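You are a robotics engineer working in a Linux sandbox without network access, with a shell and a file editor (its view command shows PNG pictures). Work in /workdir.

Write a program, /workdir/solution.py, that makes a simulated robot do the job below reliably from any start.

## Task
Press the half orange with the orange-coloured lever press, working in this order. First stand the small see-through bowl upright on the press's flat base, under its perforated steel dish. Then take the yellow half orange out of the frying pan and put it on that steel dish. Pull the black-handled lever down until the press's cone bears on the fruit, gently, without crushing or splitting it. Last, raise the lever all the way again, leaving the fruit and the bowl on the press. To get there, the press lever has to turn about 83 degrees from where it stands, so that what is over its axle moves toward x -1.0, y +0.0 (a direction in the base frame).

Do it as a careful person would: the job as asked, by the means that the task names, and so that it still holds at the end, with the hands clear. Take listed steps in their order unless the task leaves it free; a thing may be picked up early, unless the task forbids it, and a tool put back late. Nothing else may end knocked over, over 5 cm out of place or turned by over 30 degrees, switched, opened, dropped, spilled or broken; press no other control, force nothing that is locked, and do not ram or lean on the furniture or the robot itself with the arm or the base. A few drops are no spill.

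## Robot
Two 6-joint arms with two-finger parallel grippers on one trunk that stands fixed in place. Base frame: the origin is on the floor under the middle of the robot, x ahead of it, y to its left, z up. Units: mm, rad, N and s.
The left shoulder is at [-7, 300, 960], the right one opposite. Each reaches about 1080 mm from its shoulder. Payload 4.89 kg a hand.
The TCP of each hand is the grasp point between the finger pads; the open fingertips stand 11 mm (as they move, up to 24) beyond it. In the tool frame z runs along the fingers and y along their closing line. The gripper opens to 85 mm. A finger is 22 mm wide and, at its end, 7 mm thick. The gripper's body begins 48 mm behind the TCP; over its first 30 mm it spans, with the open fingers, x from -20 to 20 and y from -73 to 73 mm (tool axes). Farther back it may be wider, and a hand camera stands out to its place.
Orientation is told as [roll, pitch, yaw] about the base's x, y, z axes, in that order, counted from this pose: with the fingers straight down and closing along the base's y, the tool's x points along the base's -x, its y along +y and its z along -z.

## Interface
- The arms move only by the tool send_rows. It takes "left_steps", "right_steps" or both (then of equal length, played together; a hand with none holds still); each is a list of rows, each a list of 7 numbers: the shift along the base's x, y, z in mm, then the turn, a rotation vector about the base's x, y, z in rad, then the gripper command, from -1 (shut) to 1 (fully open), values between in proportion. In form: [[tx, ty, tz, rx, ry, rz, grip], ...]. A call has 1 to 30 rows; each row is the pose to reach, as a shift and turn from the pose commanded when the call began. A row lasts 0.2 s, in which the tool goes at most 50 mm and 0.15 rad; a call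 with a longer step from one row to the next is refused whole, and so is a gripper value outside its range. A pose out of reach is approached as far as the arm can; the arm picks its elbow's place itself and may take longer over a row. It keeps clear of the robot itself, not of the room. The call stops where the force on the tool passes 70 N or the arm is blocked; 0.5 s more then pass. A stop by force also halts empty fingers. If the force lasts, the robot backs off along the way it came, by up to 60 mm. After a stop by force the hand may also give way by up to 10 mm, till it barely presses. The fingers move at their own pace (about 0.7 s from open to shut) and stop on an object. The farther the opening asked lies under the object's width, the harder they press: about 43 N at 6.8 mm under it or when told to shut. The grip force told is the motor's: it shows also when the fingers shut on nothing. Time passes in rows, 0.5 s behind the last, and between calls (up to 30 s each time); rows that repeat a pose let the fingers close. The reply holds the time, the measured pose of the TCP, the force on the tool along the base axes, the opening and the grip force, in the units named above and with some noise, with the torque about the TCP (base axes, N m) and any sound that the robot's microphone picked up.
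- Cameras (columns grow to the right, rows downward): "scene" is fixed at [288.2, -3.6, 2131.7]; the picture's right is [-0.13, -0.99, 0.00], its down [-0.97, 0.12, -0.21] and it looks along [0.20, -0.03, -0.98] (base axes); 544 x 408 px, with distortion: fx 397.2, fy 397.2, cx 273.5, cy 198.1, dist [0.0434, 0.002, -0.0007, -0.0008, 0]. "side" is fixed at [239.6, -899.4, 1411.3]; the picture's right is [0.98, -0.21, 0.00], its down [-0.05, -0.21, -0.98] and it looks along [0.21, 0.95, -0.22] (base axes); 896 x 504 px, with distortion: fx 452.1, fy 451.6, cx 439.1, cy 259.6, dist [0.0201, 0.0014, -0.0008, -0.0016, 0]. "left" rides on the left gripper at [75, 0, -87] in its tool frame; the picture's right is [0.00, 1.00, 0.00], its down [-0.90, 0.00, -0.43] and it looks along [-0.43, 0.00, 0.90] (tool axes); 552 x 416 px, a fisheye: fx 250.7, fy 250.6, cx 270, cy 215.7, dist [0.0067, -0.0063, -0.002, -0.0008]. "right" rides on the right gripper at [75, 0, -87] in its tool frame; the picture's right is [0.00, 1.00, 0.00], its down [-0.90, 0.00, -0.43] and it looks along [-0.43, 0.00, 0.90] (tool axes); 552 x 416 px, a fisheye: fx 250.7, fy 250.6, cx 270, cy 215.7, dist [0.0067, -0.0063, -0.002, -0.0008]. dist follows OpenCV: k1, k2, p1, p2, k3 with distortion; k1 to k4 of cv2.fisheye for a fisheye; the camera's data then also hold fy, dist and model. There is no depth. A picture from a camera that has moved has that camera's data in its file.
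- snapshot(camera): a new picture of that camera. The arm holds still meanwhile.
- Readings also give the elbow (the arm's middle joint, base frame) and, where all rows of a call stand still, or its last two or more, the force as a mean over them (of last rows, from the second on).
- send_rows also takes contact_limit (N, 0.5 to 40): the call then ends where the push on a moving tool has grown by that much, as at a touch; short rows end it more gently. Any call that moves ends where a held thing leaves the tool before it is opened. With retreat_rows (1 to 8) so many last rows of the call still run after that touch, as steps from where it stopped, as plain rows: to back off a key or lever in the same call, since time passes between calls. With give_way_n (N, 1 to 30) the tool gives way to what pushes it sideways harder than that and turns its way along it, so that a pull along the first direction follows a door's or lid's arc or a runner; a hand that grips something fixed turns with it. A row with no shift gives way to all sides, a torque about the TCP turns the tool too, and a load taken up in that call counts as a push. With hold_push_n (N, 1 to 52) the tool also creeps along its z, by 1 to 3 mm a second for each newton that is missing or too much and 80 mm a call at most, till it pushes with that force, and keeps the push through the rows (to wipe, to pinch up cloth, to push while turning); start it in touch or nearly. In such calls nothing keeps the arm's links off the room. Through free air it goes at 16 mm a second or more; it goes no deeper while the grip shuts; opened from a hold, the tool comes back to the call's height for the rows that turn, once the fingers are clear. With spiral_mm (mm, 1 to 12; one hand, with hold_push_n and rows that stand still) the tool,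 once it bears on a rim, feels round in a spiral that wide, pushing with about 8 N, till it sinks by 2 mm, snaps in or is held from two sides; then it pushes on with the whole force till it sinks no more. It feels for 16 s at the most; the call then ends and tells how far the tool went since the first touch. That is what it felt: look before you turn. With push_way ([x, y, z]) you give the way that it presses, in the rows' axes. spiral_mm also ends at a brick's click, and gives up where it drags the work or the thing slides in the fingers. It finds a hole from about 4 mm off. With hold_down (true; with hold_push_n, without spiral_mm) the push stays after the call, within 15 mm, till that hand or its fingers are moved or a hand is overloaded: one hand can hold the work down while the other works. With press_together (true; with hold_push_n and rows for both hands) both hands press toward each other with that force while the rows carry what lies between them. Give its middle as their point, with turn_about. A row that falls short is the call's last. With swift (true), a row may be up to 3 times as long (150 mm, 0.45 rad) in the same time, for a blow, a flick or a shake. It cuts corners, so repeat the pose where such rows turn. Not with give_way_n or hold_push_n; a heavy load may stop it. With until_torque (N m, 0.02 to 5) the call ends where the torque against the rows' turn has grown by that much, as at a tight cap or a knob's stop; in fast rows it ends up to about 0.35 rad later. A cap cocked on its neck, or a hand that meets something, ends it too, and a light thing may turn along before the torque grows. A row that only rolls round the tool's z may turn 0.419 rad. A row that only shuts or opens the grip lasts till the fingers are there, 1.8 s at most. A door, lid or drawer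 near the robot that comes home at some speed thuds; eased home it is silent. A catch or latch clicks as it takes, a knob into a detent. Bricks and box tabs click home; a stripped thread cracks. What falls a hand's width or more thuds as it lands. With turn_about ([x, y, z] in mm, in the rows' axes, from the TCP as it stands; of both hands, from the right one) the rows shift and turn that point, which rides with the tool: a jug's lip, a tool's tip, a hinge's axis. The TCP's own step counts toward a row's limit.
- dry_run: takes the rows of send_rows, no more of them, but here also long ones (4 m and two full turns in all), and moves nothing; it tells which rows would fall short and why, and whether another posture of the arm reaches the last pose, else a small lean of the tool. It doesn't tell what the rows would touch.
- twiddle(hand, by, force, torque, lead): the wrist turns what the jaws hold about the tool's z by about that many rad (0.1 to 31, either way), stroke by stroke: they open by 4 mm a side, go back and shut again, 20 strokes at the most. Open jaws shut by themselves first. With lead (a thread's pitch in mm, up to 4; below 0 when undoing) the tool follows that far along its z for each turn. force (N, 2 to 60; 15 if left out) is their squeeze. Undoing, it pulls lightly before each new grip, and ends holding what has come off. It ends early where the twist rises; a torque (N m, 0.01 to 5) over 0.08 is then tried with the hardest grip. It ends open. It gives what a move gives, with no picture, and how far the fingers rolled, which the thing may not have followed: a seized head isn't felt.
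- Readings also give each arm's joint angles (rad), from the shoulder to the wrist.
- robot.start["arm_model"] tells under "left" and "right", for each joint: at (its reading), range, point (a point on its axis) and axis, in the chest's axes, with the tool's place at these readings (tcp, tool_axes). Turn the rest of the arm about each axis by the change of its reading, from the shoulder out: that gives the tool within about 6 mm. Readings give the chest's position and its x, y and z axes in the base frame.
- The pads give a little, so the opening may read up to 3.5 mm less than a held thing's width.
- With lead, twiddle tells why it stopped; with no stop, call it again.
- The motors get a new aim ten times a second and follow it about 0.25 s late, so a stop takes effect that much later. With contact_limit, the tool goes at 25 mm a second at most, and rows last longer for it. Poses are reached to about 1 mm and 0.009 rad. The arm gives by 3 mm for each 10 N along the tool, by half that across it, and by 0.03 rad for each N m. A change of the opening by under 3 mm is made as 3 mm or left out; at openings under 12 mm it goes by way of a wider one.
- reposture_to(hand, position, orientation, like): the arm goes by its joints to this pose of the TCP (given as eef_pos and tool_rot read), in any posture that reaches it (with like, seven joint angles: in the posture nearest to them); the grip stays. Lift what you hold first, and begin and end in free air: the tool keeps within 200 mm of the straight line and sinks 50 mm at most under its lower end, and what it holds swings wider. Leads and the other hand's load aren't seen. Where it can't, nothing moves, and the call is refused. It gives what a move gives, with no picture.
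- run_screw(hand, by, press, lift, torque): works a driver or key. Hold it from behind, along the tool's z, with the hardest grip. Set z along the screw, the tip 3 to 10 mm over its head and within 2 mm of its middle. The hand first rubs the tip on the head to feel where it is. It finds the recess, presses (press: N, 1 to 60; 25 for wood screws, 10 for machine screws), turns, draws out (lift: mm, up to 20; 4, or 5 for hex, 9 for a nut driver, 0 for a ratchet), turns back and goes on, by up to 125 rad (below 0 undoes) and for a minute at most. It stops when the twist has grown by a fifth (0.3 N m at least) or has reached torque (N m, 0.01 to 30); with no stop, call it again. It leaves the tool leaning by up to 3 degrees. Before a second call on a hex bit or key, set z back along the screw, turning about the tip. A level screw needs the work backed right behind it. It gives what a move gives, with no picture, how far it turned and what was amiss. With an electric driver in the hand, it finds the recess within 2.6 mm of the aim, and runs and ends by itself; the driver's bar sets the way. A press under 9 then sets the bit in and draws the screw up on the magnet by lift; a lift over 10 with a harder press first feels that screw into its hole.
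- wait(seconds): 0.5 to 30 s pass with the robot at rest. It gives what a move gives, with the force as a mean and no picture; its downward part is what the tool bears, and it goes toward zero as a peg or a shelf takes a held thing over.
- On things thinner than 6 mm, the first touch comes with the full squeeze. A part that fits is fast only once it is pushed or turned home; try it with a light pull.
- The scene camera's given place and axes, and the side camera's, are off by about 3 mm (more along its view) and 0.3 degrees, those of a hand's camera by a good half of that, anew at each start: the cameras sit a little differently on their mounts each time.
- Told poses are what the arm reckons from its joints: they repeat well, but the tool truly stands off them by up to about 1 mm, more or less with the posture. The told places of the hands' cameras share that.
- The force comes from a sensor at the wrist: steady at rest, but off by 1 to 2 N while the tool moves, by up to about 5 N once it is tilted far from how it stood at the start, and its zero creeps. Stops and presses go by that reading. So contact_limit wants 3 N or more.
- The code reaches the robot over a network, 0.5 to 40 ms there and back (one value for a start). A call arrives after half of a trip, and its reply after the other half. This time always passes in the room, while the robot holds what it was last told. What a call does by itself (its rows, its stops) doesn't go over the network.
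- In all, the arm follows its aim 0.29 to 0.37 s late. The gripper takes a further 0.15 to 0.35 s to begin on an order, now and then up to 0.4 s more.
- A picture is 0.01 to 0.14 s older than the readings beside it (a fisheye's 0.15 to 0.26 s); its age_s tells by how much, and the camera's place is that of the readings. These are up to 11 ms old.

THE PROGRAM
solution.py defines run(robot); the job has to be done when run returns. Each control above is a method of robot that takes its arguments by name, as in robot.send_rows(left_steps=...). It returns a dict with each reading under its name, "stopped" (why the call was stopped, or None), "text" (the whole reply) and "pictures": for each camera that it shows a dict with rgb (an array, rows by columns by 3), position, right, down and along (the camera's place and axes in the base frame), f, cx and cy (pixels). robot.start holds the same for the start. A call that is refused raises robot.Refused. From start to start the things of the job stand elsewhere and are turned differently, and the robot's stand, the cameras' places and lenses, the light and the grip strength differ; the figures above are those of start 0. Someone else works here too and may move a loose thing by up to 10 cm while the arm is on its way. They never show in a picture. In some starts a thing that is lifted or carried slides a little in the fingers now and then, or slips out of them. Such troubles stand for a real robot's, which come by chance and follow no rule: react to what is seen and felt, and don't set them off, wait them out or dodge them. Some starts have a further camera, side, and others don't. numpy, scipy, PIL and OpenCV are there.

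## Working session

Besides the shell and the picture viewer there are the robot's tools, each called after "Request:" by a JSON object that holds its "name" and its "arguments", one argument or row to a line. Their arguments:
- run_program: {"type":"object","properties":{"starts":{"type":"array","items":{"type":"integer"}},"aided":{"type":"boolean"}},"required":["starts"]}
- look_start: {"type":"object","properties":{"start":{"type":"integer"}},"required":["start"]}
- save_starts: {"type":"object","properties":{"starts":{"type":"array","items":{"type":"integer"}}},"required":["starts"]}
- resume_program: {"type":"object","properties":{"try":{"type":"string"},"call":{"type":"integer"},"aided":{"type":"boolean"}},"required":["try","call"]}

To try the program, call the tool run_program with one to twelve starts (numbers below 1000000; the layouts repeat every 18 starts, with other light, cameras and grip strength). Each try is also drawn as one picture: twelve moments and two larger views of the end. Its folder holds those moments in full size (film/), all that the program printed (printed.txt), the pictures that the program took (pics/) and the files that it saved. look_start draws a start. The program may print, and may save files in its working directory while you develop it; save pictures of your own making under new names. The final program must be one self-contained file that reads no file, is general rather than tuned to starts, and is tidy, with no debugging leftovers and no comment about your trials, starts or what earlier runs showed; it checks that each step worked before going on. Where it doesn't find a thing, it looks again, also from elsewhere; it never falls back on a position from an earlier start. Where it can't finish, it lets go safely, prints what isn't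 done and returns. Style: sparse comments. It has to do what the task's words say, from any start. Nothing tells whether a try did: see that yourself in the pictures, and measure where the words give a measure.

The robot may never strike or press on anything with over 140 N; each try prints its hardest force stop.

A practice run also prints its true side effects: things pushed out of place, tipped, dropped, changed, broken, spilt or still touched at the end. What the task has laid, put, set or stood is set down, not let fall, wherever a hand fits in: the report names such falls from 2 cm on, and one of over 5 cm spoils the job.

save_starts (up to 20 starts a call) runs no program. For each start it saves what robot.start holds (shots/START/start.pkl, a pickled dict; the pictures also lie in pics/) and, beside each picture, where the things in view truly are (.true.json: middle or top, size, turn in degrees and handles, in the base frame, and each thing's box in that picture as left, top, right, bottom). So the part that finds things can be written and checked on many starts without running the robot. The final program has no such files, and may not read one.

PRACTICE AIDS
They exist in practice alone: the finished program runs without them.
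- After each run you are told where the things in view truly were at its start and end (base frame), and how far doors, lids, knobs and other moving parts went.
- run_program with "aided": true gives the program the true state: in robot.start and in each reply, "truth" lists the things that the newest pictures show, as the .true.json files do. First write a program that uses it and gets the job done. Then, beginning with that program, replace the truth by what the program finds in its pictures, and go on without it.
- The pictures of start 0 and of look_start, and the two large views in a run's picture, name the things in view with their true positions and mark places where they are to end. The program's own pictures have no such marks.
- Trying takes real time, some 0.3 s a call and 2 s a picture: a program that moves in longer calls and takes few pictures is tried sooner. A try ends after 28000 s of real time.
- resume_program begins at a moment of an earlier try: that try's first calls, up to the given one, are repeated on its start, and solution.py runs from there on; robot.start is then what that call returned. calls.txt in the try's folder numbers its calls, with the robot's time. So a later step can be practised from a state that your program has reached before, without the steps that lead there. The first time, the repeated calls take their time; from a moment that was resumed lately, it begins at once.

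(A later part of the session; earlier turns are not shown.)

```bash
cd /workdir && cat src/a_core.py src/b_view.py
```

```text
"""Presses a half orange: bowl under the dish, fruit on the dish, lever down and up again.

Lengths are in mm. Work is done in the press frame: origin on the counter under the
middle of the dish, x toward the press's column, z up. A pose is (position, axes).
"""
import contextlib
import itertools

import cv2
import numpy as np
from scipy import ndimage, optimize
from scipy.spatial.transform import Rotation

X, Y, Z = np.eye(3)
FINGERS_DOWN = np.diag([-1.0, 1.0, -1.0])
HAND_CAMERA = np.array([75.0, 0.0, -87.0])
TURN_MM = 200.0  # path length that counts as much as one radian

BASE_MIDDLE, BASE_HALF, BASE_TOP = np.array([13.5, 0.0, 8.3]), np.array([99.0, 73.5, 3.3]), 14.0
DISH_TOP, DISH_RADIUS = 172.0, 51.0
PIVOT = np.array([75.0, 0.0, 218.0])
LEVER_UP, LEVER_GRIP = np.radians(97.9), 230.0
BOWL_RADIUS, BOWL_FOOT, BOWL_HEIGHT = 61.0, 41.0, 47.0
BOWL_BODY = ((58.3, 7.0), (53.0, 30.0), (39.5, 46.0))  # radius and depth under the rim
FRUIT_RADIUS, FRUIT_HEIGHT = 34.0, 33.0
STOVE_TOP, PAN_FLOOR, PAN_RIM, PAN_RADIUS = 84.0, 129.0, 170.0, 111.0
POT_RADIUS, POT_LID = 59.0, 67.0


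class Unfinished(Exception):
    pass


# ---------------------------------------------------------------- geometry

def norm(v):
    return np.linalg.norm(v, axis=-1)


def unit(v):
    return v / norm(v)[..., None]


def heading(angle):
    angle = np.asarray(angle, float)
    return np.stack([np.cos(angle), np.sin(angle), np.zeros_like(angle)], -1)


def ring(count):
    return heading(np.linspace(0, 2 * np.pi, count, endpoint=False))


def turn(vector):
    vector = np.asarray(vector, float)
    return Rotation.from_rotvec(vector.reshape(-1, 3)).as_matrix().reshape(vector.shape + (3,))


def turn_between(a, b):
    change = b @ np.swapaxes(a, -1, -2)
    return Rotation.from_matrix(change.reshape(-1, 3, 3)).as_rotvec().reshape(change.shape[:-1])


def axes_from(z, x):
    z = unit(z)
    x = unit(x - z * np.sum(x * z, -1, keepdims=True))
    return np.stack([x, np.cross(z, x), z], -1)


def backed(pose, distance):
    return pose[0] - distance * pose[1][..., 2], pose[1]


def raised(pose, height):
    return pose[0] + height * Z, pose[1]


def stack(poses):
    return np.array([p for p, _ in poses]), np.array([r for _, r in poses])


def pick(poses, index):
    return poses[0][index], poses[1][index]


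def leg_lengths(path):
    p, r = path
    return np.hypot(norm(np.diff(p, axis=0)), TURN_MM * norm(turn_between(r[:-1], r[1:])))


def resample(path, step, pace=1.0):
    """Poses along a path, ends included, at most step * pace apart."""
    p, r = path
    along = np.r_[0, np.cumsum(leg_lengths(path) / pace + 1e-6)]
    at = np.interp(np.linspace(0, along[-1], int(along[-1] / step) + 2), along, np.arange(len(p)))
    i = np.minimum(at.astype(int), len(p) - 2)
    part = (at - i)[:, None]
    return p[i] + part * (p[i + 1] - p[i]), turn(part * turn_between(r[i], r[i + 1])) @ r[i]


class Frame:
    def __init__(self, origin=(0.0, 0.0, 0.0), yaw=0.0):
        self.origin, self.yaw, self.axes = np.array(origin, float), yaw, turn(yaw * Z)

    def to_base(self, points):
        return points @ self.axes.T + self.origin

    def from_base(self, points):
        return (points - self.origin) @ self.axes


def lever_line(angle):
    return np.array([-np.cos(angle), 0.0, np.sin(angle)])


# ---------------------------------------------------------------- clearance

def box(low, high):
    middle, half = np.float32([np.add(high, low), np.subtract(high, low)])[..., None] / 2

    def distance(points):
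        q = np.abs(points - middle) - half
        return np.sqrt((np.maximum(q, 0) ** 2).sum(0)) + np.minimum(q.max(0), 0)
    return distance


def rod(a, b, radius):
    a, span = np.float32([a, np.subtract(b, a)])[..., None]

    def distance(points):
        q = points - a
        q = q - span * np.clip((q * span).sum(0) / ((span ** 2).sum() + 1e-6), 0, 1)
        return np.sqrt((q * q).sum(0)) - radius
    return distance


def cone(foot, r0, r1, height, hollow=False):
    """An upright truncated cone, or only its wall."""
    foot = np.float32(foot)[:, None]

    def distance(points):
        x, y, z = points - foot
        r = np.sqrt(x * x + y * y)
        t = np.clip(((r - r0) * (r1 - r0) + z * height) / ((r1 - r0) ** 2 + height ** 2), 0, 1)
        d = (r - r0 - t * (r1 - r0)) ** 2 + (z - t * height) ** 2
        if hollow:
            return np.sqrt(d) - 2
        d = np.minimum(d, np.maximum(r - r0, 0) ** 2 + z * z)
        d = np.sqrt(np.minimum(d, np.maximum(r - r1, 0) ** 2 + (z - height) ** 2))
        return np.where((z > 0) & (z < height) & (r < r0 + z * (r1 - r0) / height), -d, d)
    return distance


class Room:
    """The press, the kitchen's fixtures around it, and the loose things as last seen."""

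    def __init__(self):
        self.solids = {
            "counter": [box((-130, -105, -900), (400, 2000, 0))],
            "wall": [box((345, -2000, -900), (900, 2000, 2000))],
            "cupboards": [box((30, -2000, 680), (400, 2000, 2000))],
            "stove": [box((-66, 171, -10), (295, 900, STOVE_TOP)), box((-35, 550, 0), (265, 850, 290))],
            "base": [box((-86, -74, -10), (113, 74, BASE_TOP))],
            "column": [box((68, -17, 0), (100, 17, 231)), box((45, -12, 147), (70, 12, 170))],
            "dish": [cone((0, 0, 137), 9, DISH_RADIUS, 28), cone((0, 0, 164), 52, 52, 10),
                     rod((0, 0, 132), (0, 0, 145), 8)],
        }
        self.pan = None
        self.set_lever(LEVER_UP)

    def set_lever(self, angle):
        line, across = lever_line(angle), lever_line(angle - np.pi / 2)
        pad = PIVOT + 76 * line + 10 * across
        self.solids["lever"] = [rod(PIVOT, PIVOT + 272 * line, 14), rod(pad - 18 * line, pad + 18 * line, 14),
                                rod(pad - 18 * Y, pad + 18 * Y, 18)]

    def set_pan(self, rim):
        self.pan, floor = rim, rim - (PAN_RIM - PAN_FLOOR) * Z
        self.solids["pan"] = [cone(floor - 45 * Z, 95, 88, 45), cone(floor, 86, PAN_RADIUS, 41, hollow=True),
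                              rod(rim + (-85, 70, -5), rim + (-205, 165, 10), 12)]

    def set_pan_anywhere(self):
        self.solids["pan"] = [box((-66, 160, 0), (295, 600, PAN_RIM + 20))]

    def set_pot(self, lid):
        self.solids["pot"] = [cone(lid - POT_LID * Z, 52, POT_RADIUS + 1, POT_LID), cone(lid, POT_RADIUS, 12, 30)]

    def set_bowl(self, rim):
        self.solids["bowl"] = [cone(rim - 35 * Z, 53, BOWL_RADIUS + 1, 35, hollow=True),
                               cone(rim - BOWL_HEIGHT * Z, BOWL_FOOT, 53, 12)]

    def set_fruit(self, face):
        self.solids["fruit"] = [rod(face, face, FRUIT_RADIUS)]

    def distance(self, points, skip=()):
        flat = np.ascontiguousarray(np.float32(points).reshape(-1, 3).T)
        nearest = np.full(flat.shape[1], 1e3, np.float32)
        for name, parts in self.solids.items():
            for part in parts if name not in skip else ():
                np.minimum(nearest, part(flat), out=nearest)
        return nearest.reshape(points.shape[:-1])

    def in_sight(self, eye, points, skip=()):
        return self.distance(np.linspace(points, eye, 40)[2:], skip).min(0) > 2

    def floor(self, point):
        """The height of the top surface under a point."""
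        x, y, z = point
        if self.pan is not None and norm((point - self.pan)[:2]) < PAN_RADIUS:
            return PAN_FLOOR
        if np.hypot(x, y) < DISH_RADIUS and z > DISH_TOP:
            return DISH_TOP
        if (np.abs(point - BASE_MIDDLE) < BASE_HALF)[:2].all():
            return BASE_TOP
        return STOVE_TOP if x > -66 and y > 171 else 0


def fingertip(width):
    return 24 - 13 * (width / 85) ** 2.5


def hand_balls(width):
    """Balls (x, y, z, radius) in the tool frame that cover the gripper and its camera."""
    tip = fingertip(width)
    balls = [(0, 0, z, 39) for z in range(-125, -290, -20)]
    for side in (-1, 1):
        root = np.array([side * (width / 2 + 14), tip - 44])
        knuckle = np.array([side * (48 + 0.16 * width), 0.12 * width - 72])
        for x in (-7, 7):
            balls += [(x, side * (width / 2 + 4), tip - back, 4) for back in (4, 14, 24, 34)]
            balls += [(x, *link, 10) for link in np.linspace(root, knuckle, 4)]
        balls += [(0, 35 * side, -75, 20), (0, 12 * side, -66, 20), (86, 8 * side, -93, 14), (74, 8 * side, -101, 14),
                  (55, 5 * side, -112, 9), (-44, 8 * side, -87, 11), (-44, 8 * side, -106, 11)]
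    return np.array(balls, float)


class Arm:
    """Closed-form posture of one arm, elbow up, from the robot's own arm model."""

    def __init__(self, start, name):
        model, chest = start["arm_model"][name], np.array(start["chest position"])
        point, axis = np.array(model["point"]) + chest, np.array(model["axis"])
        self.shoulder, self.limits = point[0], np.array(model["range"])[[3, 4, 6]]
        self.fore_offset, self.offset = (point[4:6] - point[0]) @ axis[1]
        self.upper, self.fore = norm(np.cross(point[[3, 4]] - point[[1, 3]], axis[1]))
        self.wrist = abs((point[6] - point[5]) @ axis[5])
        self.tool = (np.array(model["tcp"]) + chest - point[5]) @ np.array(model["tool_axes"][2])

    def posture(self, p, r):
        """Balls that cover forearm and wrist, and margins (mm) to the limits of reach."""
        def dot(a, b):
            return np.sum(a * b, -1)
        z, side = r[..., 2], np.sign(self.offset)
        centre = p - self.tool * z
        reach = centre - self.shoulder
        radius = norm(reach[..., :2])
        swing = np.arctan2(reach[..., 1], reach[..., 0]) - np.arcsin(np.clip(self.offset / radius, -1, 1))
        ahead, across = heading(swing), heading(swing + np.pi / 2)
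        link = unit(np.cross(z, across))
        bend = centre - self.wrist * link
        out, up = dot(bend - self.shoulder, ahead), (bend - self.shoulder)[..., 2]
        span = np.hypot(out, up)
        a, b = self.upper, self.fore
        lean = np.arctan2(out, up) - np.arccos(np.clip((span ** 2 + a * a - b * b) / (2 * span * a), -1, 1))
        fold = np.arccos(np.clip((span ** 2 - a * a - b * b) / (2 * a * b), -1, 1))
        pitch = lean + fold - np.arctan2(-link[..., 2], dot(link, ahead))
        middle = self.limits[1].mean()
        pitch = (pitch - middle + np.pi) % (2 * np.pi) + middle - np.pi
        roll = np.arctan2(dot(link, r[..., 1]), -dot(link, r[..., 0]))
        crook = np.arccos(0.9999 * side * dot(z, across))
        angles = [self.limits[0, 1] - fold, self.limits[1, 1] - pitch, pitch - self.limits[1, 0],
                  self.limits[2, 1] - np.abs(roll), crook - 0.25, 2.5 - crook]
        margins = np.stack([TURN_MM * angle for angle in angles] + [a + b - span - 5, radius - 170], -1)
        elbow = (self.shoulder + a * (ahead * np.sin(lean)[..., None] + Z * np.cos(lean)[..., None])
                 + self.fore_offset * across)
        inner = bend + (self.fore_offset - self.offset) * across
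        links = [(elbow, inner), (inner - 22 * side * across, bend), (bend - 22 * link, centre)]
        balls = [u + t * (v - u) for (u, v), count in zip(links, (8, 4, 4)) for t in np.linspace(0, 1, count)]
        return np.stack(balls, -2), np.repeat([50.0, 44.0, 43.0], (8, 4, 4)), margins


# ---------------------------------------------------------------- motion

class Hand:
    def __init__(self, cell, name):
        self.cell, self.name, self.side = cell, name, 1 if name == "left" else -1
        self.arm = Arm(cell.reading, name)
        self.opening = min(self.read("width"), 85.0)
        self.load, self.load_width = np.zeros((0, 4)), None

    @contextlib.contextmanager
    def carrying(self, name, balls, width=None):
        """Counts a thing as part of the hand and not of the room."""
        solid = self.cell.room.solids.pop(name)
        self.load, self.load_width = balls, width
        try:
            yield
        finally:
            self.load, self.load_width = balls[:0], None
            self.cell.room.solids[name] = solid

    def read(self, key):
        return self.cell.reading[f"{self.name}_{key}"]

    @property
    def pose(self):
        frame = self.cell.frame
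        axes = Rotation.from_euler("xyz", self.read("tool_rot")).as_matrix() @ FINGERS_DOWN
        return frame.from_base(np.array(self.read("eef_pos"))), frame.axes.T @ axes

    @property
    def force(self):
        mean = self.cell.reading.get(f"{self.name}_mean force", self.read("contact_force"))
        return np.array(mean) @ self.cell.frame.axes

    def gaps(self, pose, width=None, skip=()):
        frame, (p, r) = self.cell.frame, pose
        balls = np.vstack([hand_balls(width or self.load_width or self.read("width")), self.load])
        links, radii, margins = self.arm.posture(frame.to_base(p), frame.axes @ r)
        points = np.concatenate([balls[:, :3] @ np.swapaxes(r, -1, -2) + p[..., None, :], frame.from_base(links)], -2)
        return self.cell.room.distance(points, skip) - np.r_[balls[:, 3], radii], margins

    def clearance(self, pose, width=None, skip=()):
        return np.concatenate(self.gaps(pose, width, skip), -1).min(-1)

    def relax(self, path, wish):
        """Bends a path away from obstacles and joint limits, keeping its ends."""
        p, r = path
        probes = np.vstack([np.zeros(6), 0.5 * np.eye(6)])[:, None]
        legs = np.hstack([np.diff(p, axis=0), TURN_MM * turn_between(r[:-1], r[1:])])

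        def bent(change):
            return p[1:-1] + change[..., :3], turn(change[..., 3:] / TURN_MM) @ r[1:-1]

        def cost(flat):
            change = flat.reshape(-1, 6)
            pose = bent(change + probes)
            depth = -np.concatenate(self.gaps(pose), -1) / 8
            costs = (np.exp(np.minimum(depth, 1)) * np.maximum(depth, 1)).sum(-1) + (wish(pose) if wish else 0)
            steps = legs + np.diff(np.pad(change, ((1, 1), (0, 0))), axis=0)
            slope = (costs[1:] - costs[0]).T / 0.5 - 0.006 * np.diff(steps, axis=0)
            return costs[0].sum() + 0.003 * np.sum(steps ** 2), slope.ravel()

        best = optimize.minimize(cost, np.zeros(6 * (len(p) - 2)), jac=True, method="L-BFGS-B",
                                 options={"maxfun": 90, "ftol": 1e-4})
        inner = bent(best.x.reshape(-1, 6))
        return np.vstack([p[:1], inner[0], p[-1:]]), np.vstack([r[:1], inner[1], r[-1:]])

    def plan(self, start, goal, via=(), wish=None):
        over = [raised(pose, max(300 - pose[0][2], 0)) for pose in (backed(start, 30), backed(goal, 30))]
        hub = np.array([-140.0, 150.0 * self.side, 340.0]), FINGERS_DOWN
        best, most = None, -7.0
        for detour in (via, over, [over[0], hub, over[1]]):
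            path = resample(stack([start, *detour, goal]), 18)
            if len(path[0]) > 2 and (wish or self.clearance(path).min() < 45):
                path = self.relax(path, wish)
            path = resample(path, 5)
            gap = self.clearance(path)
            slope = 0.6 * np.arange(len(gap)) - 2
            spare = np.min(gap - np.minimum(np.minimum(gap[0] + slope, gap[-1] + slope[::-1]), 9))
            if spare > most and gap[-1] > 0:
                best, most = path, spare
            if most >= 0:
                break
        return best

    def send(self, rows, **options):
        """Sends rows (shift and turn in the press frame); tells why they stopped, if they did."""
        rows = (np.reshape(rows, (-1, 2, 3)) @ self.cell.frame.axes.T).reshape(-1, 6)
        steps = [[*map(float, row), float(self.opening / 42.5 - 1)] for row in rows]
        self.cell.reading = self.cell.robot.send_rows(**{f"{self.name}_steps": steps}, **options)
        return self.cell.reading["stopped"]

    def play(self, path, step, touch=None, pace=1.0):
        """Runs along a path that starts at the hand; True if it came to the end."""
        p, r = resample(path, step, pace)
        p, r = np.vstack([p, p[-1:]]), np.vstack([r, r[-1:]])
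        options = {"contact_limit": touch} if touch else {}
        for first in range(0, len(p) - 2, 29):
            last = first + 30 + (first + 31 == len(p))
            rows = np.hstack([p[first + 1:last] - p[first], turn_between(r[first], r[first + 1:last])])
            if self.send(rows, **options):
                return False
        return True

    def slide(self, goal, step=5.0, touch=None):
        return self.play(stack([self.pose, goal]), step, touch)

    def follow(self, path):
        """Runs along a planned path, feeling its way where it is narrow."""
        near = ndimage.minimum_filter1d(self.gaps(path)[0].min(-1), 7)[1:] < 25
        near = ndimage.binary_closing(np.pad(near, 8, "edge"), np.ones(9))[8:-8]
        cuts = [0, *(np.flatnonzero(np.diff(near)) + 1), len(near)]
        for first, last in zip(cuts, cuts[1:]):
            part = tuple(np.concatenate([[now], rest[first + 1:last + 1]]) for now, rest in zip(self.pose, path))
            if not self.play(part, *((10, 10) if near[first] else (14 if len(self.load) else 28,))):
                self.slide(pick(path, max(np.argmin(norm(path[0] - self.pose[0])) - 2, 0)))
                return False
        return norm(self.pose[0] - path[0][-1]) < 5

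    def move(self, goal, via=(), wish=None):
        path = self.plan(self.pose, goal, via, wish)
        return path is not None and self.follow(path)

    def grip(self, width):
        self.opening = float(np.clip(width, 0, 85))
        if self.send(np.zeros((3, 6))):
            self.send(np.zeros((3, 6)))


# ---------------------------------------------------------------- pictures

class View:
    """A picture and its camera, placed in a given frame."""

    def __init__(self, picture, frame):
        self.picture = picture
        self.rgb = np.float32(picture["rgb"]) / 255
        self.eye = frame.from_base(np.array(picture["position"], float))
        u, _, v = np.linalg.svd(np.array([picture[key] for key in ("right", "down", "along")], float))
        self.axes = u @ v @ frame.axes
        self.focus = np.array([picture["f"], picture.get("fy", picture["f"])])
        self.centre = np.array([picture["cx"], picture["cy"]])
        self.dist = np.r_[np.ravel(picture.get("dist", [])), np.zeros(5)]
        self.fisheye = picture.get("model") == "fisheye"

    def project(self, points):
        x, y, z = np.moveaxis((points - self.eye) @ self.axes.T, -1, 0)
        k = self.dist
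        if self.fisheye:
            r = np.hypot(x, y) + 1e-9
            angle = np.minimum(np.arctan2(r, z), 1.6)
            gain = angle * np.polyval([k[3], k[2], k[1], k[0], 1], angle ** 2) / r
            u, v = x * gain, y * gain
        else:
            x, y = x / np.maximum(z, 1), y / np.maximum(z, 1)
            r2 = np.minimum(x * x + y * y, 2)
            gain = np.polyval([k[4], k[1], k[0], 1], r2)
            u = x * gain + 2 * k[2] * x * y + k[3] * (r2 + 2 * x * x)
            v = y * gain + 2 * k[3] * x * y + k[2] * (r2 + 2 * y * y)
        return np.stack([u, v], -1) * self.focus + self.centre

    def ray(self, pixel):
        aim = pixel = np.asarray(pixel, float)
        for _ in range(5):
            flat = (aim - self.centre) / self.focus
            r = norm(flat)[..., None] + 1e-9
            way = unit(np.concatenate([flat, r / np.tan(r) if self.fisheye else r / r], -1)) @ self.axes
            aim = aim + pixel - self.project(self.eye + 1e3 * way)
        return way

    def sample(self, image, points):
        """The image's values at a two-dimensional array of points."""
        return cv2.remap(image, np.float32(self.project(points)), None, cv2.INTER_LINEAR)

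    def tinted(self, hues, saturation, value):
        hsv = cv2.cvtColor(cv2.blur(self.rgb, (3, 3)), cv2.COLOR_RGB2HSV)
        return np.float32(cv2.inRange(hsv, (hues[0], saturation, value), (hues[1], 1.0, 1.0)) > 0)


def grid(low, high, step, z):
    x, y = np.meshgrid(np.arange(low[0], high[0], step), np.arange(low[1], high[1], step), indexing="ij")
    return np.stack([x, y, np.full_like(x, z, dtype=float)], -1)


def fit_outline(views, images, outline, guess, reaches):
    """Moves a model until its outline lies where the images fall off from inside to outside.

    outline(parameters, eye) gives points and their outward normals across the line of sight.
    Returns the parameters and the share of the outline that lies on an edge.
    """
    for reach in reaches:
        edges = []
        for view, image in zip(views, images):
            points, normals = outline(guess, view.eye)
            pixel = norm(points - view.eye) / view.focus[0]
            steps = np.arange(-4, 4.1, 0.125) * np.maximum(reach / 2, pixel)[:, None]
            profile = view.sample(image, points[:, None] + steps[..., None] * normals[:, None])
            fall = (profile[:, :-8] - profile[:, 8:]).clip(0) * np.hanning(57) ** 0.5
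            peak = (fall - 0.6 * fall.max(1, keepdims=True)).clip(0) + 1e-9
            offset = np.average(steps[:, 4:-4], 1, peak)
            sharp = fall.max(1) > 0.25 * np.percentile(fall.max(1), 80) + 0.005
            edges.append((points + offset[:, None] * normals, normals * (sharp / np.maximum(pixel, 1))[:, None]))

        def misses(x):
            return np.concatenate([np.sum((outline(x, view.eye)[0] - found) * scaled, -1)
                                   for view, (found, scaled) in zip(views, edges)])

        guess = optimize.least_squares(misses, guess, loss="cauchy", f_scale=reach / 3, max_nfev=12).x
    sharp = np.concatenate([norm(scaled) > 0 for _, scaled in edges])
    return guess, np.mean(sharp & (np.abs(misses(guess)) < 1.2))
```

Request:
{"name": "run_program", "arguments": {
  "starts": [500,501,502,503,504,505,506,507,508,509,510,511]
}}

```text
start 500: the program ran to its end; ended at 230 s after 93 calls; force stops 0; side effects: none; picture: runs/080_start500/film.png
truly, at the start (base frame, mm): clear bowl middle [805.0, -72.0, 883.0], turned 0.0 degrees; press foot top [535.0, -160.0, 874.0], turned -90.0 degrees; orange half middle [650.0, 115.0, 1005.0], turned 0.0 degrees; press dish top [540.0, -160.0, 1032.0], turned -90.0 degrees; press lever middle [627.0, -160.0, 1221.0], turned to 95.0 degrees (shut 0.0, open 95.0); ginger root middle [663.0, -289.0, 1574.0], turned 60.0 degrees; steel plate middle [700.0, -300.0, 1570.0], turned 0.0 degrees; yellow-rimmed sieve middle [700.0, -334.0, 1610.0], turned -90.0 degrees
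truly, at the end (base frame, mm): clear bowl middle [529.0, -159.0, 897.0], turned -38.0 degrees; press foot top [535.0, -160.0, 874.0], turned -90.0 degrees; orange half middle [538.0, -159.0, 1048.0], turned -39.0 degrees; press dish top [540.0, -160.0, 1032.0], turned -90.0 degrees; press lever middle [627.0, -160.0, 1221.0], turned to 95.0 degrees (shut 0.0, open 95.0); citrus press middle [555.0, -160.0, 976.0], turned -90.0 degrees; frying pan middle [594.0, 164.0, 1016.0], turned 142.0 degrees; right stove knob middle [475.0, 155.0, 911.0], turned to 0.0 degrees (shut 0.0, open 160.0); salt bowl lid middle [822.0, -195.0, 939.0], turned 0.0 degrees; salt bowl middle [822.0, -195.0, 891.0], turned 0.0 degrees
truly, parts that move: press lever turns from 0 (shut) to 95 (open) degrees: 95 at the start, 9.3 to 95 on the way, 95 at the end; right stove knob turns from 0 (shut) to 160 (open) degrees: 0 at the start, 0 to 0 on the way, 0 at the end

start 501: the program ran to its end; ended at 221 s after 90 calls; force stops 0; side effects: none; picture: runs/080_start501/film.png
truly, at the start (base frame, mm): clear bowl middle [905.0, -72.0, 883.0], turned 0.0 degrees; press foot top [635.0, -160.0, 874.0], turned -90.0 degrees; orange half middle [750.0, 115.0, 1005.0], turned 0.0 degrees; press dish top [640.0, -160.0, 1032.0], turned -90.0 degrees; press lever middle [727.0, -160.0, 1221.0], turned to 95.0 degrees (shut 0.0, open 95.0)
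truly, at the end (base frame, mm): clear bowl middle [627.0, -161.0, 897.0], turned -33.0 degrees; press foot top [635.0, -160.0, 874.0], turned -90.0 degrees; orange half middle [638.0, -161.0, 1048.0], turned 40.0 degrees; press dish top [640.0, -160.0, 1032.0], turned -90.0 degrees; press lever middle [727.0, -160.0, 1221.0], turned to 95.0 degrees (shut 0.0, open 95.0); citrus press middle [655.0, -160.0, 976.0], turned -90.0 degrees; frying pan middle [694.0, 160.0, 1016.0], turned 141.0 degrees; right stove knob middle [575.0, 155.0, 911.0], turned to 0.0 degrees (shut 0.0, open 160.0); salt bowl lid middle [922.0, -195.0, 939.0], turned 0.0 degrees; salt bowl middle [922.0, -195.0, 891.0], turned 0.0 degrees
truly, parts that move: press lever turns from 0 (shut) to 95 (open) degrees: 95 at the start, 9.1 to 95 on the way, 95 at the end; right stove knob turns from 0 (shut) to 160 (open) degrees: 0 at the start, 0 to 0 on the way, 0 at the end

start 502: the program ran to its end; ended at 216 s after 85 calls; force stops 0; side effects: none; picture: runs/080_start502/film.png
truly, at the start (base frame, mm): clear bowl middle [905.0, -72.0, 883.0], turned 0.0 degrees; press foot top [635.0, -160.0, 874.0], turned -90.0 degrees; orange half middle [750.0, 115.0, 1005.0], turned 0.0 degrees; press dish top [640.0, -160.0, 1032.0], turned -90.0 degrees; press lever middle [727.0, -160.0, 1221.0], turned to 95.0 degrees (shut 0.0, open 95.0)
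truly, at the end (base frame, mm): clear bowl middle [621.0, -158.0, 897.0], turned -34.0 degrees; press foot top [635.0, -160.0, 874.0], turned -90.0 degrees; orange half middle [636.0, -160.0, 1048.0], turned 40.0 degrees; press dish top [640.0, -160.0, 1032.0], turned -90.0 degrees; press lever middle [727.0, -160.0, 1221.0], turned to 95.0 degrees (shut 0.0, open 95.0); citrus press middle [655.0, -160.0, 976.0], turned -90.0 degrees; frying pan middle [695.0, 160.0, 1016.0], turned 142.0 degrees; right stove knob middle [575.0, 155.0, 911.0], turned to 0.0 degrees (shut 0.0, open 160.0); salt bowl lid middle [922.0, -195.0, 939.0], turned 0.0 degrees; salt bowl middle [922.0, -195.0, 891.0], turned 0.0 degrees
truly, parts that move: press lever turns from 0 (shut) to 95 (open) degrees: 95 at the start, 9.2 to 95 on the way, 95 at the end; right stove knob turns from 0 (shut) to 160 (open) degrees: 0 at the start, 0 to 0 on the way, 0 at the end

start 503: the program ran to its end; ended at 218 s after 84 calls; force stops 0; side effects: none; picture: runs/080_start503/film.png
truly, at the start (base frame, mm): clear bowl middle [905.0, -72.0, 883.0], turned 0.0 degrees; press foot top [635.0, -160.0, 874.0], turned -90.0 degrees; orange half middle [750.0, 115.0, 1005.0], turned 0.0 degrees; press dish top [640.0, -160.0, 1032.0], turned -90.0 degrees; press lever middle [727.0, -160.0, 1221.0], turned to 95.0 degrees (shut 0.0, open 95.0)
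truly, at the end (base frame, mm): clear bowl middle [628.0, -161.0, 897.0], turned -34.0 degrees; press foot top [635.0, -160.0, 874.0], turned -90.0 degrees; orange half middle [637.0, -161.0, 1048.0], turned 40.0 degrees; press dish top [640.0, -160.0, 1032.0], turned -90.0 degrees; press lever middle [727.0, -160.0, 1221.0], turned to 95.0 degrees (shut 0.0, open 95.0); citrus press middle [655.0, -160.0, 976.0], turned -90.0 degrees; frying pan middle [695.0, 162.0, 1016.0], turned 141.0 degrees; right stove knob middle [575.0, 155.0, 911.0], turned to 0.0 degrees (shut 0.0, open 160.0); salt bowl lid middle [922.0, -195.0, 939.0], turned 0.0 degrees; salt bowl middle [922.0, -195.0, 891.0], turned 0.0 degrees
truly, parts that move: press lever turns from 0 (shut) to 95 (open) degrees: 95 at the start, 9 to 95 on the way, 95 at the end; right stove knob turns from 0 (shut) to 160 (open) degrees: 0 at the start, 0 to 0 on the way, 0 at the end

start 504: the program ran to its end; ended at 224 s after 88 calls; force stops 0; side effects: none; picture: runs/080_start504/film.png
truly, at the start (base frame, mm): clear bowl middle [787.0, -49.0, 883.0], turned 98.0 degrees; press foot top [535.0, -160.0, 874.0], turned -90.0 degrees; orange half middle [650.0, 115.0, 1005.0], turned 0.0 degrees; press dish top [540.0, -160.0, 1032.0], turned -90.0 degrees; press lever middle [627.0, -160.0, 1221.0], turned to 95.0 degrees (shut 0.0, open 95.0); ginger root middle [663.0, -289.0, 1574.0], turned 60.0 degrees; steel plate middle [700.0, -300.0, 1570.0], turned 0.0 degrees; yellow-rimmed sieve middle [700.0, -334.0, 1610.0], turned -90.0 degrees
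truly, at the end (base frame, mm): clear bowl middle [527.0, -158.0, 897.0], turned 37.0 degrees; press foot top [535.0, -160.0, 874.0], turned -90.0 degrees; orange half middle [537.0, -159.0, 1048.0], turned -41.0 degrees; press dish top [540.0, -160.0, 1032.0], turned -90.0 degrees; press lever middle [627.0, -160.0, 1221.0], turned to 95.0 degrees (shut 0.0, open 95.0); citrus press middle [555.0, -160.0, 976.0], turned -90.0 degrees; frying pan middle [598.0, 161.0, 1016.0], turned 142.0 degrees; right stove knob middle [475.0, 155.0, 911.0], turned to 0.0 degrees (shut 0.0, open 160.0); salt bowl lid middle [822.0, -195.0, 939.0], turned 0.0 degrees; salt bowl middle [822.0, -195.0, 891.0], turned 0.0 degrees
truly, parts that move: press lever turns from 0 (shut) to 95 (open) degrees: 95 at the start, 9 to 95 on the way, 95 at the end; right stove knob turns from 0 (shut) to 160 (open) degrees: 0 at the start, 0 to 0 on the way, 0 at the end

start 505: the program ran to its end; ended at 242 s after 96 calls; force stops 0; side effects: none; picture: runs/080_start505/film.png
truly, at the start (base frame, mm): clear bowl middle [823.0, -5.0, 883.0], turned -175.0 degrees; press foot top [585.0, -110.0, 874.0], turned -90.0 degrees; orange half middle [700.0, 165.0, 1005.0], turned 0.0 degrees; press dish top [590.0, -110.0, 1032.0], turned -90.0 degrees; press lever middle [677.0, -110.0, 1221.0], turned to 95.0 degrees (shut 0.0, open 95.0)
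truly, at the end (base frame, mm): clear bowl middle [578.0, -112.0, 897.0], turned -160.0 degrees; press foot top [585.0, -110.0, 874.0], turned -90.0 degrees; orange half middle [591.0, -113.0, 1048.0], turned -40.0 degrees; press dish top [590.0, -110.0, 1032.0], turned -90.0 degrees; press lever middle [677.0, -110.0, 1221.0], turned to 95.0 degrees (shut 0.0, open 95.0); citrus press middle [605.0, -110.0, 976.0], turned -90.0 degrees; frying pan middle [643.0, 213.0, 1016.0], turned 141.0 degrees; right stove knob middle [525.0, 205.0, 911.0], turned to 0.0 degrees (shut 0.0, open 160.0); salt bowl lid middle [872.0, -145.0, 939.0], turned 0.0 degrees; salt bowl middle [872.0, -145.0, 891.0], turned 0.0 degrees
truly, parts that move: press lever turns from 0 (shut) to 95 (open) degrees: 95 at the start, 9.8 to 95 on the way, 95 at the end; right stove knob turns from 0 (shut) to 160 (open) degrees: 0 at the start, 0 to 0 on the way, 0 at the end

start 506: the program ran to its end; ended at 216 s after 86 calls; force stops 0; side effects: none; picture: runs/080_start506/film.png
truly, at the start (base frame, mm): clear bowl middle [827.0, -51.0, 884.0], turned 12.0 degrees; press foot top [585.0, -160.0, 874.0], turned -90.0 degrees; orange half middle [700.0, 115.0, 1005.0], turned 0.0 degrees; press dish top [590.0, -160.0, 1032.0], turned -90.0 degrees; press lever middle [677.0, -160.0, 1221.0], turned to 95.0 degrees (shut 0.0, open 95.0); steel plate middle [750.0, -300.0, 1570.0], turned 0.0 degrees
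truly, at the end (base frame, mm): clear bowl middle [579.0, -158.0, 897.0], turned -37.0 degrees; press foot top [585.0, -160.0, 874.0], turned -90.0 degrees; orange half middle [588.0, -160.0, 1048.0], turned -40.0 degrees; press dish top [590.0, -160.0, 1032.0], turned -90.0 degrees; press lever middle [677.0, -160.0, 1221.0], turned to 95.0 degrees (shut 0.0, open 95.0); citrus press middle [605.0, -160.0, 976.0], turned -90.0 degrees; frying pan middle [644.0, 161.0, 1016.0], turned 141.0 degrees; right stove knob middle [525.0, 155.0, 911.0], turned to 0.0 degrees (shut 0.0, open 160.0); salt bowl lid middle [872.0, -195.0, 939.0], turned 0.0 degrees; salt bowl middle [872.0, -195.0, 891.0], turned 0.0 degrees
truly, parts that move: press lever turns from 0 (shut) to 95 (open) degrees: 95 at the start, 9.3 to 95 on the way, 95 at the end; right stove knob turns from 0 (shut) to 160 (open) degrees: 0 at the start, 0 to 0 on the way, 0 at the end

start 507: the program ran to its end; ended at 228 s after 92 calls; force stops 0; side effects: none; picture: runs/080_start507/film.png
truly, at the start (base frame, mm): clear bowl middle [763.0, -4.0, 883.0], turned 2.0 degrees; press foot top [535.0, -110.0, 874.0], turned -90.0 degrees; orange half middle [650.0, 165.0, 1005.0], turned 0.0 degrees; press dish top [540.0, -110.0, 1032.0], turned -90.0 degrees; press lever middle [627.0, -110.0, 1221.0], turned to 95.0 degrees (shut 0.0, open 95.0); steel plate middle [700.0, -250.0, 1570.0], turned 0.0 degrees; yellow-rimmed sieve middle [700.0, -284.0, 1610.0], turned -90.0 degrees
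truly, at the end (base frame, mm): clear bowl middle [527.0, -108.0, 897.0], turned -38.0 degrees; press foot top [535.0, -110.0, 874.0], turned -90.0 degrees; orange half middle [538.0, -109.0, 1048.0], turned -41.0 degrees; press dish top [540.0, -110.0, 1032.0], turned -90.0 degrees; press lever middle [627.0, -110.0, 1221.0], turned to 95.0 degrees (shut 0.0, open 95.0); citrus press middle [555.0, -110.0, 976.0], turned -90.0 degrees; frying pan middle [595.0, 209.0, 1016.0], turned 141.0 degrees; right stove knob middle [475.0, 205.0, 911.0], turned to 0.0 degrees (shut 0.0, open 160.0); salt bowl lid middle [822.0, -145.0, 939.0], turned 0.0 degrees; salt bowl middle [822.0, -145.0, 891.0], turned 0.0 degrees
truly, parts that move: press lever turns from 0 (shut) to 95 (open) degrees: 95 at the start, 9.2 to 95 on the way, 95 at the end; right stove knob turns from 0 (shut) to 160 (open) degrees: 0 at the start, 0 to 0 on the way, 0 at the end

start 508: the program ran to its end; ended at 222 s after 86 calls; force stops 0; side effects: none; picture: runs/080_start508/film.png
truly, at the start (base frame, mm): clear bowl middle [775.0, -1.0, 883.0], turned 1.0 degrees; press foot top [485.0, -110.0, 874.0], turned -90.0 degrees; orange half middle [600.0, 165.0, 1005.0], turned 0.0 degrees; press dish top [490.0, -110.0, 1032.0], turned -90.0 degrees; press lever middle [577.0, -110.0, 1221.0], turned to 95.0 degrees (shut 0.0, open 95.0); ginger root middle [613.0, -239.0, 1574.0], turned 60.0 degrees; steel plate middle [650.0, -250.0, 1570.0], turned 0.0 degrees; yellow-rimmed sieve middle [650.0, -284.0, 1610.0], turned -90.0 degrees
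truly, at the end (base frame, mm): clear bowl middle [479.0, -108.0, 897.0], turned -39.0 degrees; press foot top [485.0, -110.0, 874.0], turned -90.0 degrees; orange half middle [488.0, -110.0, 1048.0], turned -40.0 degrees; press dish top [490.0, -110.0, 1032.0], turned -90.0 degrees; press lever middle [577.0, -110.0, 1221.0], turned to 95.0 degrees (shut 0.0, open 95.0); citrus press middle [505.0, -110.0, 976.0], turned -90.0 degrees; frying pan middle [543.0, 210.0, 1016.0], turned 141.0 degrees; right stove knob middle [425.0, 205.0, 911.0], turned to 0.0 degrees (shut 0.0, open 160.0); salt bowl lid middle [772.0, -145.0, 939.0], turned 0.0 degrees; salt bowl middle [772.0, -145.0, 891.0], turned 0.0 degrees
truly, parts that move: press lever turns from 0 (shut) to 95 (open) degrees: 95 at the start, 9.2 to 95 on the way, 95 at the end; right stove knob turns from 0 (shut) to 160 (open) degrees: 0 at the start, 0 to 0 on the way, 0 at the end

start 509: the program ran to its end; ended at 218 s after 86 calls; force stops 0; side effects: none; picture: runs/080_start509/film.png
truly, at the start (base frame, mm): clear bowl middle [774.0, 1.0, 883.0], turned 102.0 degrees; press foot top [485.0, -110.0, 874.0], turned -90.0 degrees; orange half middle [600.0, 165.0, 1005.0], turned 0.0 degrees; press dish top [490.0, -110.0, 1032.0], turned -90.0 degrees; press lever middle [577.0, -110.0, 1221.0], turned to 95.0 degrees (shut 0.0, open 95.0); ginger root middle [613.0, -239.0, 1574.0], turned 60.0 degrees; steel plate middle [650.0, -250.0, 1570.0], turned 0.0 degrees; yellow-rimmed sieve middle [650.0, -284.0, 1610.0], turned -90.0 degrees
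truly, at the end (base frame, mm): clear bowl middle [478.0, -110.0, 897.0], turned 63.0 degrees; press foot top [485.0, -110.0, 874.0], turned -90.0 degrees; orange half middle [489.0, -111.0, 1048.0], turned -40.0 degrees; press dish top [490.0, -110.0, 1032.0], turned -90.0 degrees; press lever middle [577.0, -110.0, 1221.0], turned to 95.0 degrees (shut 0.0, open 95.0); citrus press middle [505.0, -110.0, 976.0], turned -90.0 degrees; frying pan middle [543.0, 212.0, 1016.0], turned 141.0 degrees; right stove knob middle [425.0, 205.0, 911.0], turned to 0.0 degrees (shut 0.0, open 160.0); salt bowl lid middle [772.0, -145.0, 939.0], turned 0.0 degrees; salt bowl middle [772.0, -145.0, 891.0], turned 0.0 degrees
truly, parts that move: press lever turns from 0 (shut) to 95 (open) degrees: 95 at the start, 9.5 to 95 on the way, 95 at the end; right stove knob turns from 0 (shut) to 160 (open) degrees: 0 at the start, 0 to 0 on the way, 0 at the end

start 510: the program ran to its end; ended at 216 s after 86 calls; force stops 0; side effects: none; picture: runs/080_start510/film.png
truly, at the start (base frame, mm): clear bowl middle [782.0, -1.0, 883.0], turned -175.0 degrees; press foot top [535.0, -110.0, 874.0], turned -90.0 degrees; orange half middle [650.0, 165.0, 1005.0], turned 0.0 degrees; press dish top [540.0, -110.0, 1032.0], turned -90.0 degrees; press lever middle [627.0, -110.0, 1221.0], turned to 95.0 degrees (shut 0.0, open 95.0); yellow-rimmed sieve middle [700.0, -284.0, 1610.0], turned -90.0 degrees
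truly, at the end (base frame, mm): clear bowl middle [531.0, -107.0, 897.0], turned 139.0 degrees; press foot top [535.0, -110.0, 874.0], turned -90.0 degrees; orange half middle [537.0, -107.0, 1048.0], turned -40.0 degrees; press dish top [540.0, -110.0, 1032.0], turned -90.0 degrees; press lever middle [627.0, -110.0, 1221.0], turned to 95.0 degrees (shut 0.0, open 95.0); citrus press middle [555.0, -110.0, 976.0], turned -90.0 degrees; frying pan middle [596.0, 212.0, 1016.0], turned 141.0 degrees; right stove knob middle [475.0, 205.0, 911.0], turned to 0.0 degrees (shut 0.0, open 160.0); salt bowl lid middle [822.0, -145.0, 939.0], turned 0.0 degrees; salt bowl middle [822.0, -145.0, 891.0], turned 0.0 degrees
truly, parts that move: press lever turns from 0 (shut) to 95 (open) degrees: 95 at the start, 9.1 to 95 on the way, 95 at the end; right stove knob turns from 0 (shut) to 160 (open) degrees: 0 at the start, 0 to 0 on the way, 0 at the end

start 511: the program ran to its end; ended at 264 s after 110 calls; force stops 0; side effects: none; picture: runs/080_start511/film.png
truly, at the start (base frame, mm): clear bowl middle [771.0, -104.0, 883.0], turned 98.0 degrees; press foot top [535.0, -210.0, 874.0], turned -90.0 degrees; orange half middle [650.0, 65.0, 1005.0], turned 0.0 degrees; press dish top [540.0, -210.0, 1032.0], turned -90.0 degrees; press lever middle [627.0, -210.0, 1221.0], turned to 95.0 degrees (shut 0.0, open 95.0); ginger root middle [663.0, -339.0, 1574.0], turned 60.0 degrees; steel plate middle [700.0, -350.0, 1570.0], turned 0.0 degrees; yellow-rimmed sieve middle [700.0, -384.0, 1610.0], turned -90.0 degrees
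truly, at the end (base frame, mm): clear bowl middle [528.0, -211.0, 897.0], turned 42.0 degrees; press foot top [535.0, -210.0, 874.0], turned -90.0 degrees; orange half middle [538.0, -207.0, 1048.0], turned -41.0 degrees; press dish top [540.0, -210.0, 1032.0], turned -90.0 degrees; press lever middle [627.0, -210.0, 1221.0], turned to 95.0 degrees (shut 0.0, open 95.0); citrus press middle [555.0, -210.0, 976.0], turned -90.0 degrees; frying pan middle [598.0, 109.0, 1016.0], turned 141.0 degrees; right stove knob middle [475.0, 105.0, 911.0], turned to 0.0 degrees (shut 0.0, open 160.0); salt bowl lid middle [822.0, -245.0, 939.0], turned 0.0 degrees; salt bowl middle [822.0, -245.0, 891.0], turned 0.0 degrees
truly, parts that move: press lever turns from 0 (shut) to 95 (open) degrees: 95 at the start, 9.2 to 95 on the way, 95 at the end; right stove knob turns from 0 (shut) to 160 (open) degrees: 0 at the start, 0 to 0 on the way, 0 at the end; big red cooker switch turns from 0 (shut) to 22 (open) degrees: 0 at the start, 0 to 0 on the way, 0 at the end
```

View /workdir/runs/080_start511/film.png

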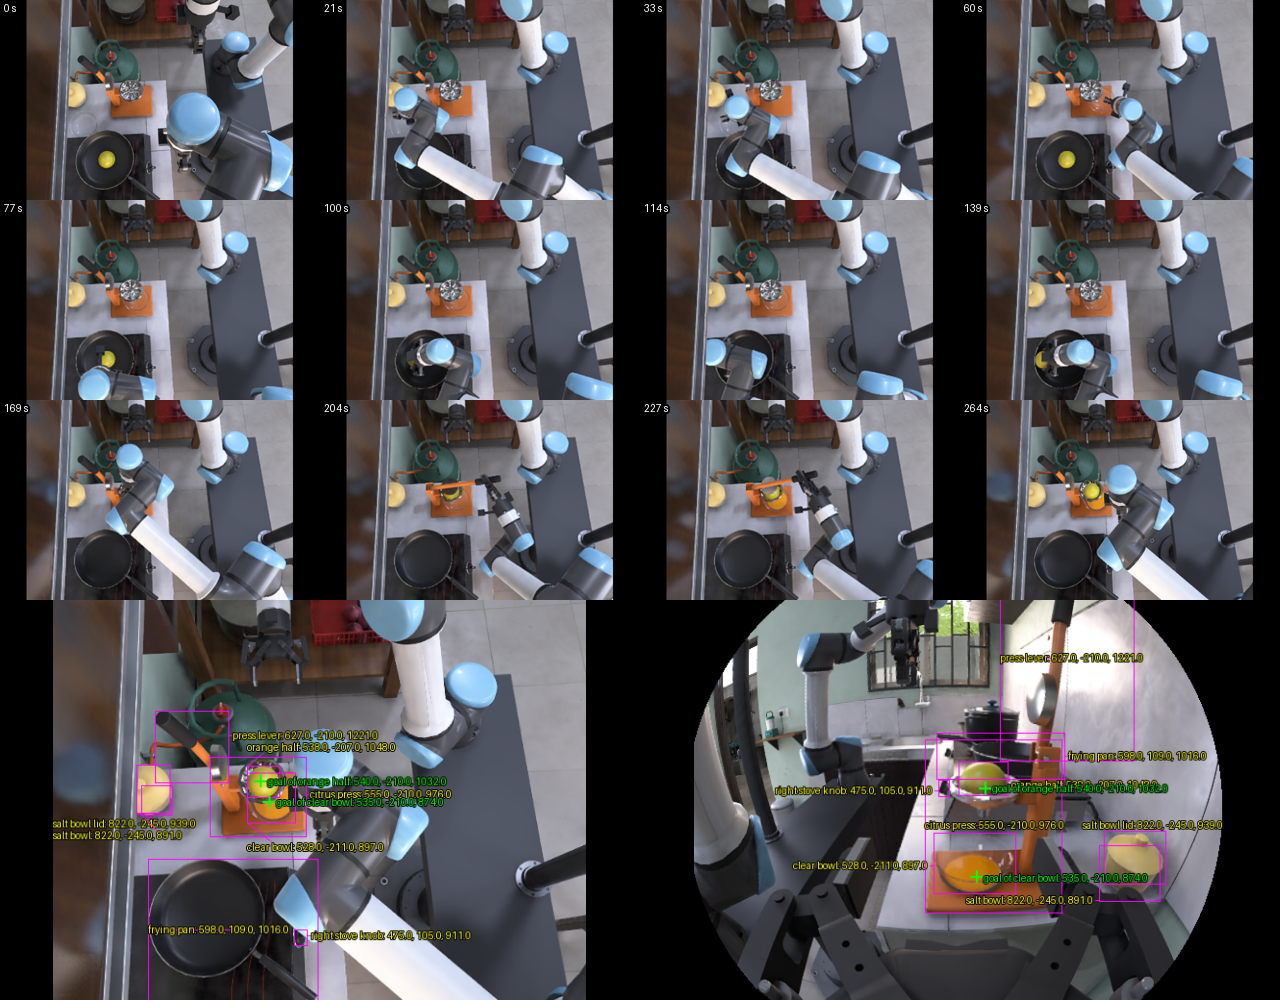

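```bash
cd /workdir && for s in 500 501 502 503 504 505 506 507 508 509 510 511; do echo "== $s: $(wc -c < runs/080_start$s/printed.txt) bytes printed"; cat runs/080_start$s/printed.txt | head -5; done; ls runs/080_start511; cat runs/080_start511/calls.txt | cut -c1-170
```

```text
== 500: 0 bytes printed
== 501: 0 bytes printed
== 502: 0 bytes printed
== 503: 0 bytes printed
== 504: 0 bytes printed
== 505: 0 bytes printed
== 506: 0 bytes printed
== 507: 0 bytes printed
== 508: 0 bytes printed
== 509: 0 bytes printed
== 510: 0 bytes printed
== 511: 0 bytes printed
calls.txt
film
film.png
pics
printed.txt
solution.py
1 7.0 s send_rows
2 7.0 s snapshot
3 10.3 s send_rows
4 10.3 s snapshot
5 14.7 s send_rows
6 14.7 s snapshot
7 17.3 s send_rows
8 21.2 s send_rows
9 23.3 s send_rows
10 23.3 s snapshot
11 26.4 s send_rows
12 28.4 s send_rows
13 28.4 s snapshot
14 30.5 s send_rows
15 32.8 s send_rows
16 36.0 s send_rows
17 36.0 s snapshot
18 39.7 s send_rows
19 41.6 s send_rows
20 43.5 s send_rows
21 54.1 s send_rows
22 59.9 s send_rows
23 63.0 s send_rows
24 64.1 s send_rows
25 65.8 s send_rows
26 69.7 s send_rows
27 71.0 s send_rows
28 72.9 s send_rows
29 72.9 s snapshot
30 77.0 s send_rows
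31 77.0 s snapshot
32 79.9 s send_rows
33 83.2 s send_rows
34 83.2 s snapshot
35 85.8 s send_rows
36 87.2 s send_rows
37 93.0 s send_rows
38 94.1 s send_rows
39 96.0 s send_rows
40 100.5 s send_rows
41 101.9 s send_rows
42 104.4 s send_rows
43 106.9 s send_rows
44 106.9 s snapshot
45 109.1 s send_rows
46 111.4 s send_rows
47 111.4 s snapshot
48 114.0 s send_rows
49 115.7 s send_rows
50 121.5 s send_rows
51 122.6 s send_rows
52 124.9 s send_rows
53 130.4 s send_rows
54 133.3 s send_rows
55 134.3 s send_rows
56 136.4 s send_rows
57 139.1 s send_rows
58 140.8 s send_rows
59 147.3 s send_rows
60 148.6 s send_rows
61 148.6 s snapshot
62 150.1 s send_rows
63 154.8 s send_rows
64 159.2 s send_rows
65 159.2 s snapshot
66 160.5 s send_rows
67 163.0 s send_rows
68 164.7 s send_rows
69 167.2 s send_rows
70 168.9 s send_rows
71 170.6 s send_rows
72 170.6 s snapshot
73 171.2 s snapshot
74 171.8 s snapshot
75 173.7 s send_rows
76 176.8 s send_rows
77 180.3 s send_rows
78 182.1 s send_rows
79 191.4 s send_rows
80 195.9 s send_rows
81 197.1 s send_rows
82 203.6 s send_rows
83 205.0 s send_rows
84 206.3 s send_rows
85 207.4 s send_rows
86 208.6 s send_rows
87 209.7 s send_rows
88 211.0 s send_rows
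89 212.1 s send_rows
90 213.3 s send_rows
91 214.4 s send_rows
92 215.7 s send_rows
93 216.8 s send_rows
94 218.1 s send_rows
95 220.6 s wait
96 226.6 s send_rows
97 227.9 s send_rows
98 237.2 s send_rows
99 240.8 s send_rows
100 242.1 s send_rows
101 245.3 s send_rows
102 246.6 s send_rows
103 248.5 s send_rows
104 252.3 s send_rows
105 252.4 s snapshot
106 255.9 s send_rows
107 255.9 s snapshot
108 258.9 s send_rows
109 258.9 s snapshot
110 264.2 s send_rows
```

```bash
cd /workdir && cat pics.py | head -30; for s in 500 501 502 503 504 505 506 507 508 509 510 511; do echo "$s: $(grep snapshot runs/080_start$s/calls.txt | awk '{printf "%s(%ds) ",$1,$2}')"; done
```

```text
import sys,pickle,cv2,numpy as np
# pics.py cols scale run_start:idx,idx ...  -> v/a.jpg
c,sc=int(sys.argv[1]),float(sys.argv[2]); ims=[]
for a in sys.argv[3:]:
    r,ix=a.split(':'); r=r.replace('_','_start'); L=pickle.load(open(f'runs/{r}/log.pkl','rb'))
    for i in ix.split(','):
        im=cv2.imdecode(L[int(i)]['png'],1)[...,::-1]; im=cv2.resize(im,(int(552*sc),int(416*sc)),interpolation=cv2.INTER_AREA if sc<1 else cv2.INTER_CUBIC)
        cv2.putText(im,f"{r} {i} {L[int(i)]['who']}",(3,14),0,0.45,(0,255,255),1); ims.append(im)
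while len(ims)%c: ims.append(ims[0]*0)
cv2.imwrite('v/a.jpg',np.vstack([np.hstack(ims[i:i+c]) for i in range(0,len(ims),c)]),[1,90])
500: 2(7s) 4(10s) 6(15s) 9(21s) 12(26s) 16(33s) 28(70s) 30(75s) 33(80s) 48(118s) 52(128s) 59(141s) 60(141s) 61(142s) 88(217s) 90(221s) 92(224s) 
501: 2(7s) 4(11s) 6(15s) 9(21s) 21(59s) 23(63s) 26(69s) 42(106s) 46(116s) 53(128s) 54(129s) 55(129s) 85(209s) 87(212s) 89(215s) 
502: 2(7s) 4(10s) 6(15s) 9(20s) 21(56s) 23(61s) 26(67s) 42(106s) 46(116s) 53(128s) 54(129s) 55(129s) 80(204s) 82(207s) 84(210s) 
503: 2(7s) 4(11s) 6(15s) 9(21s) 21(59s) 23(64s) 26(70s) 41(107s) 45(117s) 52(129s) 53(130s) 54(130s) 79(205s) 81(209s) 83(212s) 
504: 2(7s) 4(10s) 6(14s) 9(22s) 23(62s) 25(66s) 28(72s) 42(109s) 45(119s) 52(132s) 53(132s) 54(133s) 83(211s) 85(215s) 87(219s) 
505: 2(6s) 4(9s) 6(13s) 10(22s) 13(26s) 17(42s) 31(82s) 33(87s) 36(93s) 52(132s) 56(142s) 63(155s) 64(155s) 65(156s) 91(229s) 93(233s) 95(236s) 
506: 2(7s) 4(10s) 6(14s) 10(23s) 22(61s) 24(65s) 27(71s) 41(107s) 44(117s) 51(129s) 52(129s) 53(130s) 81(205s) 83(208s) 85(211s) 
507: 2(6s) 4(9s) 6(14s) 10(22s) 22(60s) 24(65s) 27(71s) 43(110s) 47(121s) 54(133s) 55(134s) 56(134s) 87(214s) 89(218s) 91(222s) 
508: 2(6s) 4(10s) 6(14s) 9(21s) 21(60s) 23(65s) 26(71s) 41(108s) 45(119s) 52(131s) 53(132s) 54(133s) 81(209s) 83(213s) 85(216s) 
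509: 2(6s) 4(9s) 6(13s) 9(20s) 21(59s) 23(64s) 26(70s) 41(106s) 44(115s) 51(127s) 52(128s) 53(129s) 81(204s) 83(208s) 85(212s) 
510: 2(6s) 4(9s) 6(13s) 10(22s) 22(59s) 24(64s) 27(70s) 41(105s) 44(115s) 51(126s) 52(127s) 53(127s) 81(203s) 83(207s) 85(210s) 
511: 2(7s) 4(10s) 6(14s) 10(23s) 13(28s) 17(36s) 29(72s) 31(77s) 34(83s) 44(106s) 47(111s) 61(148s) 65(159s) 72(170s) 73(171s) 74(171s) 105(252s) 107(255s) 109(258s) 
```

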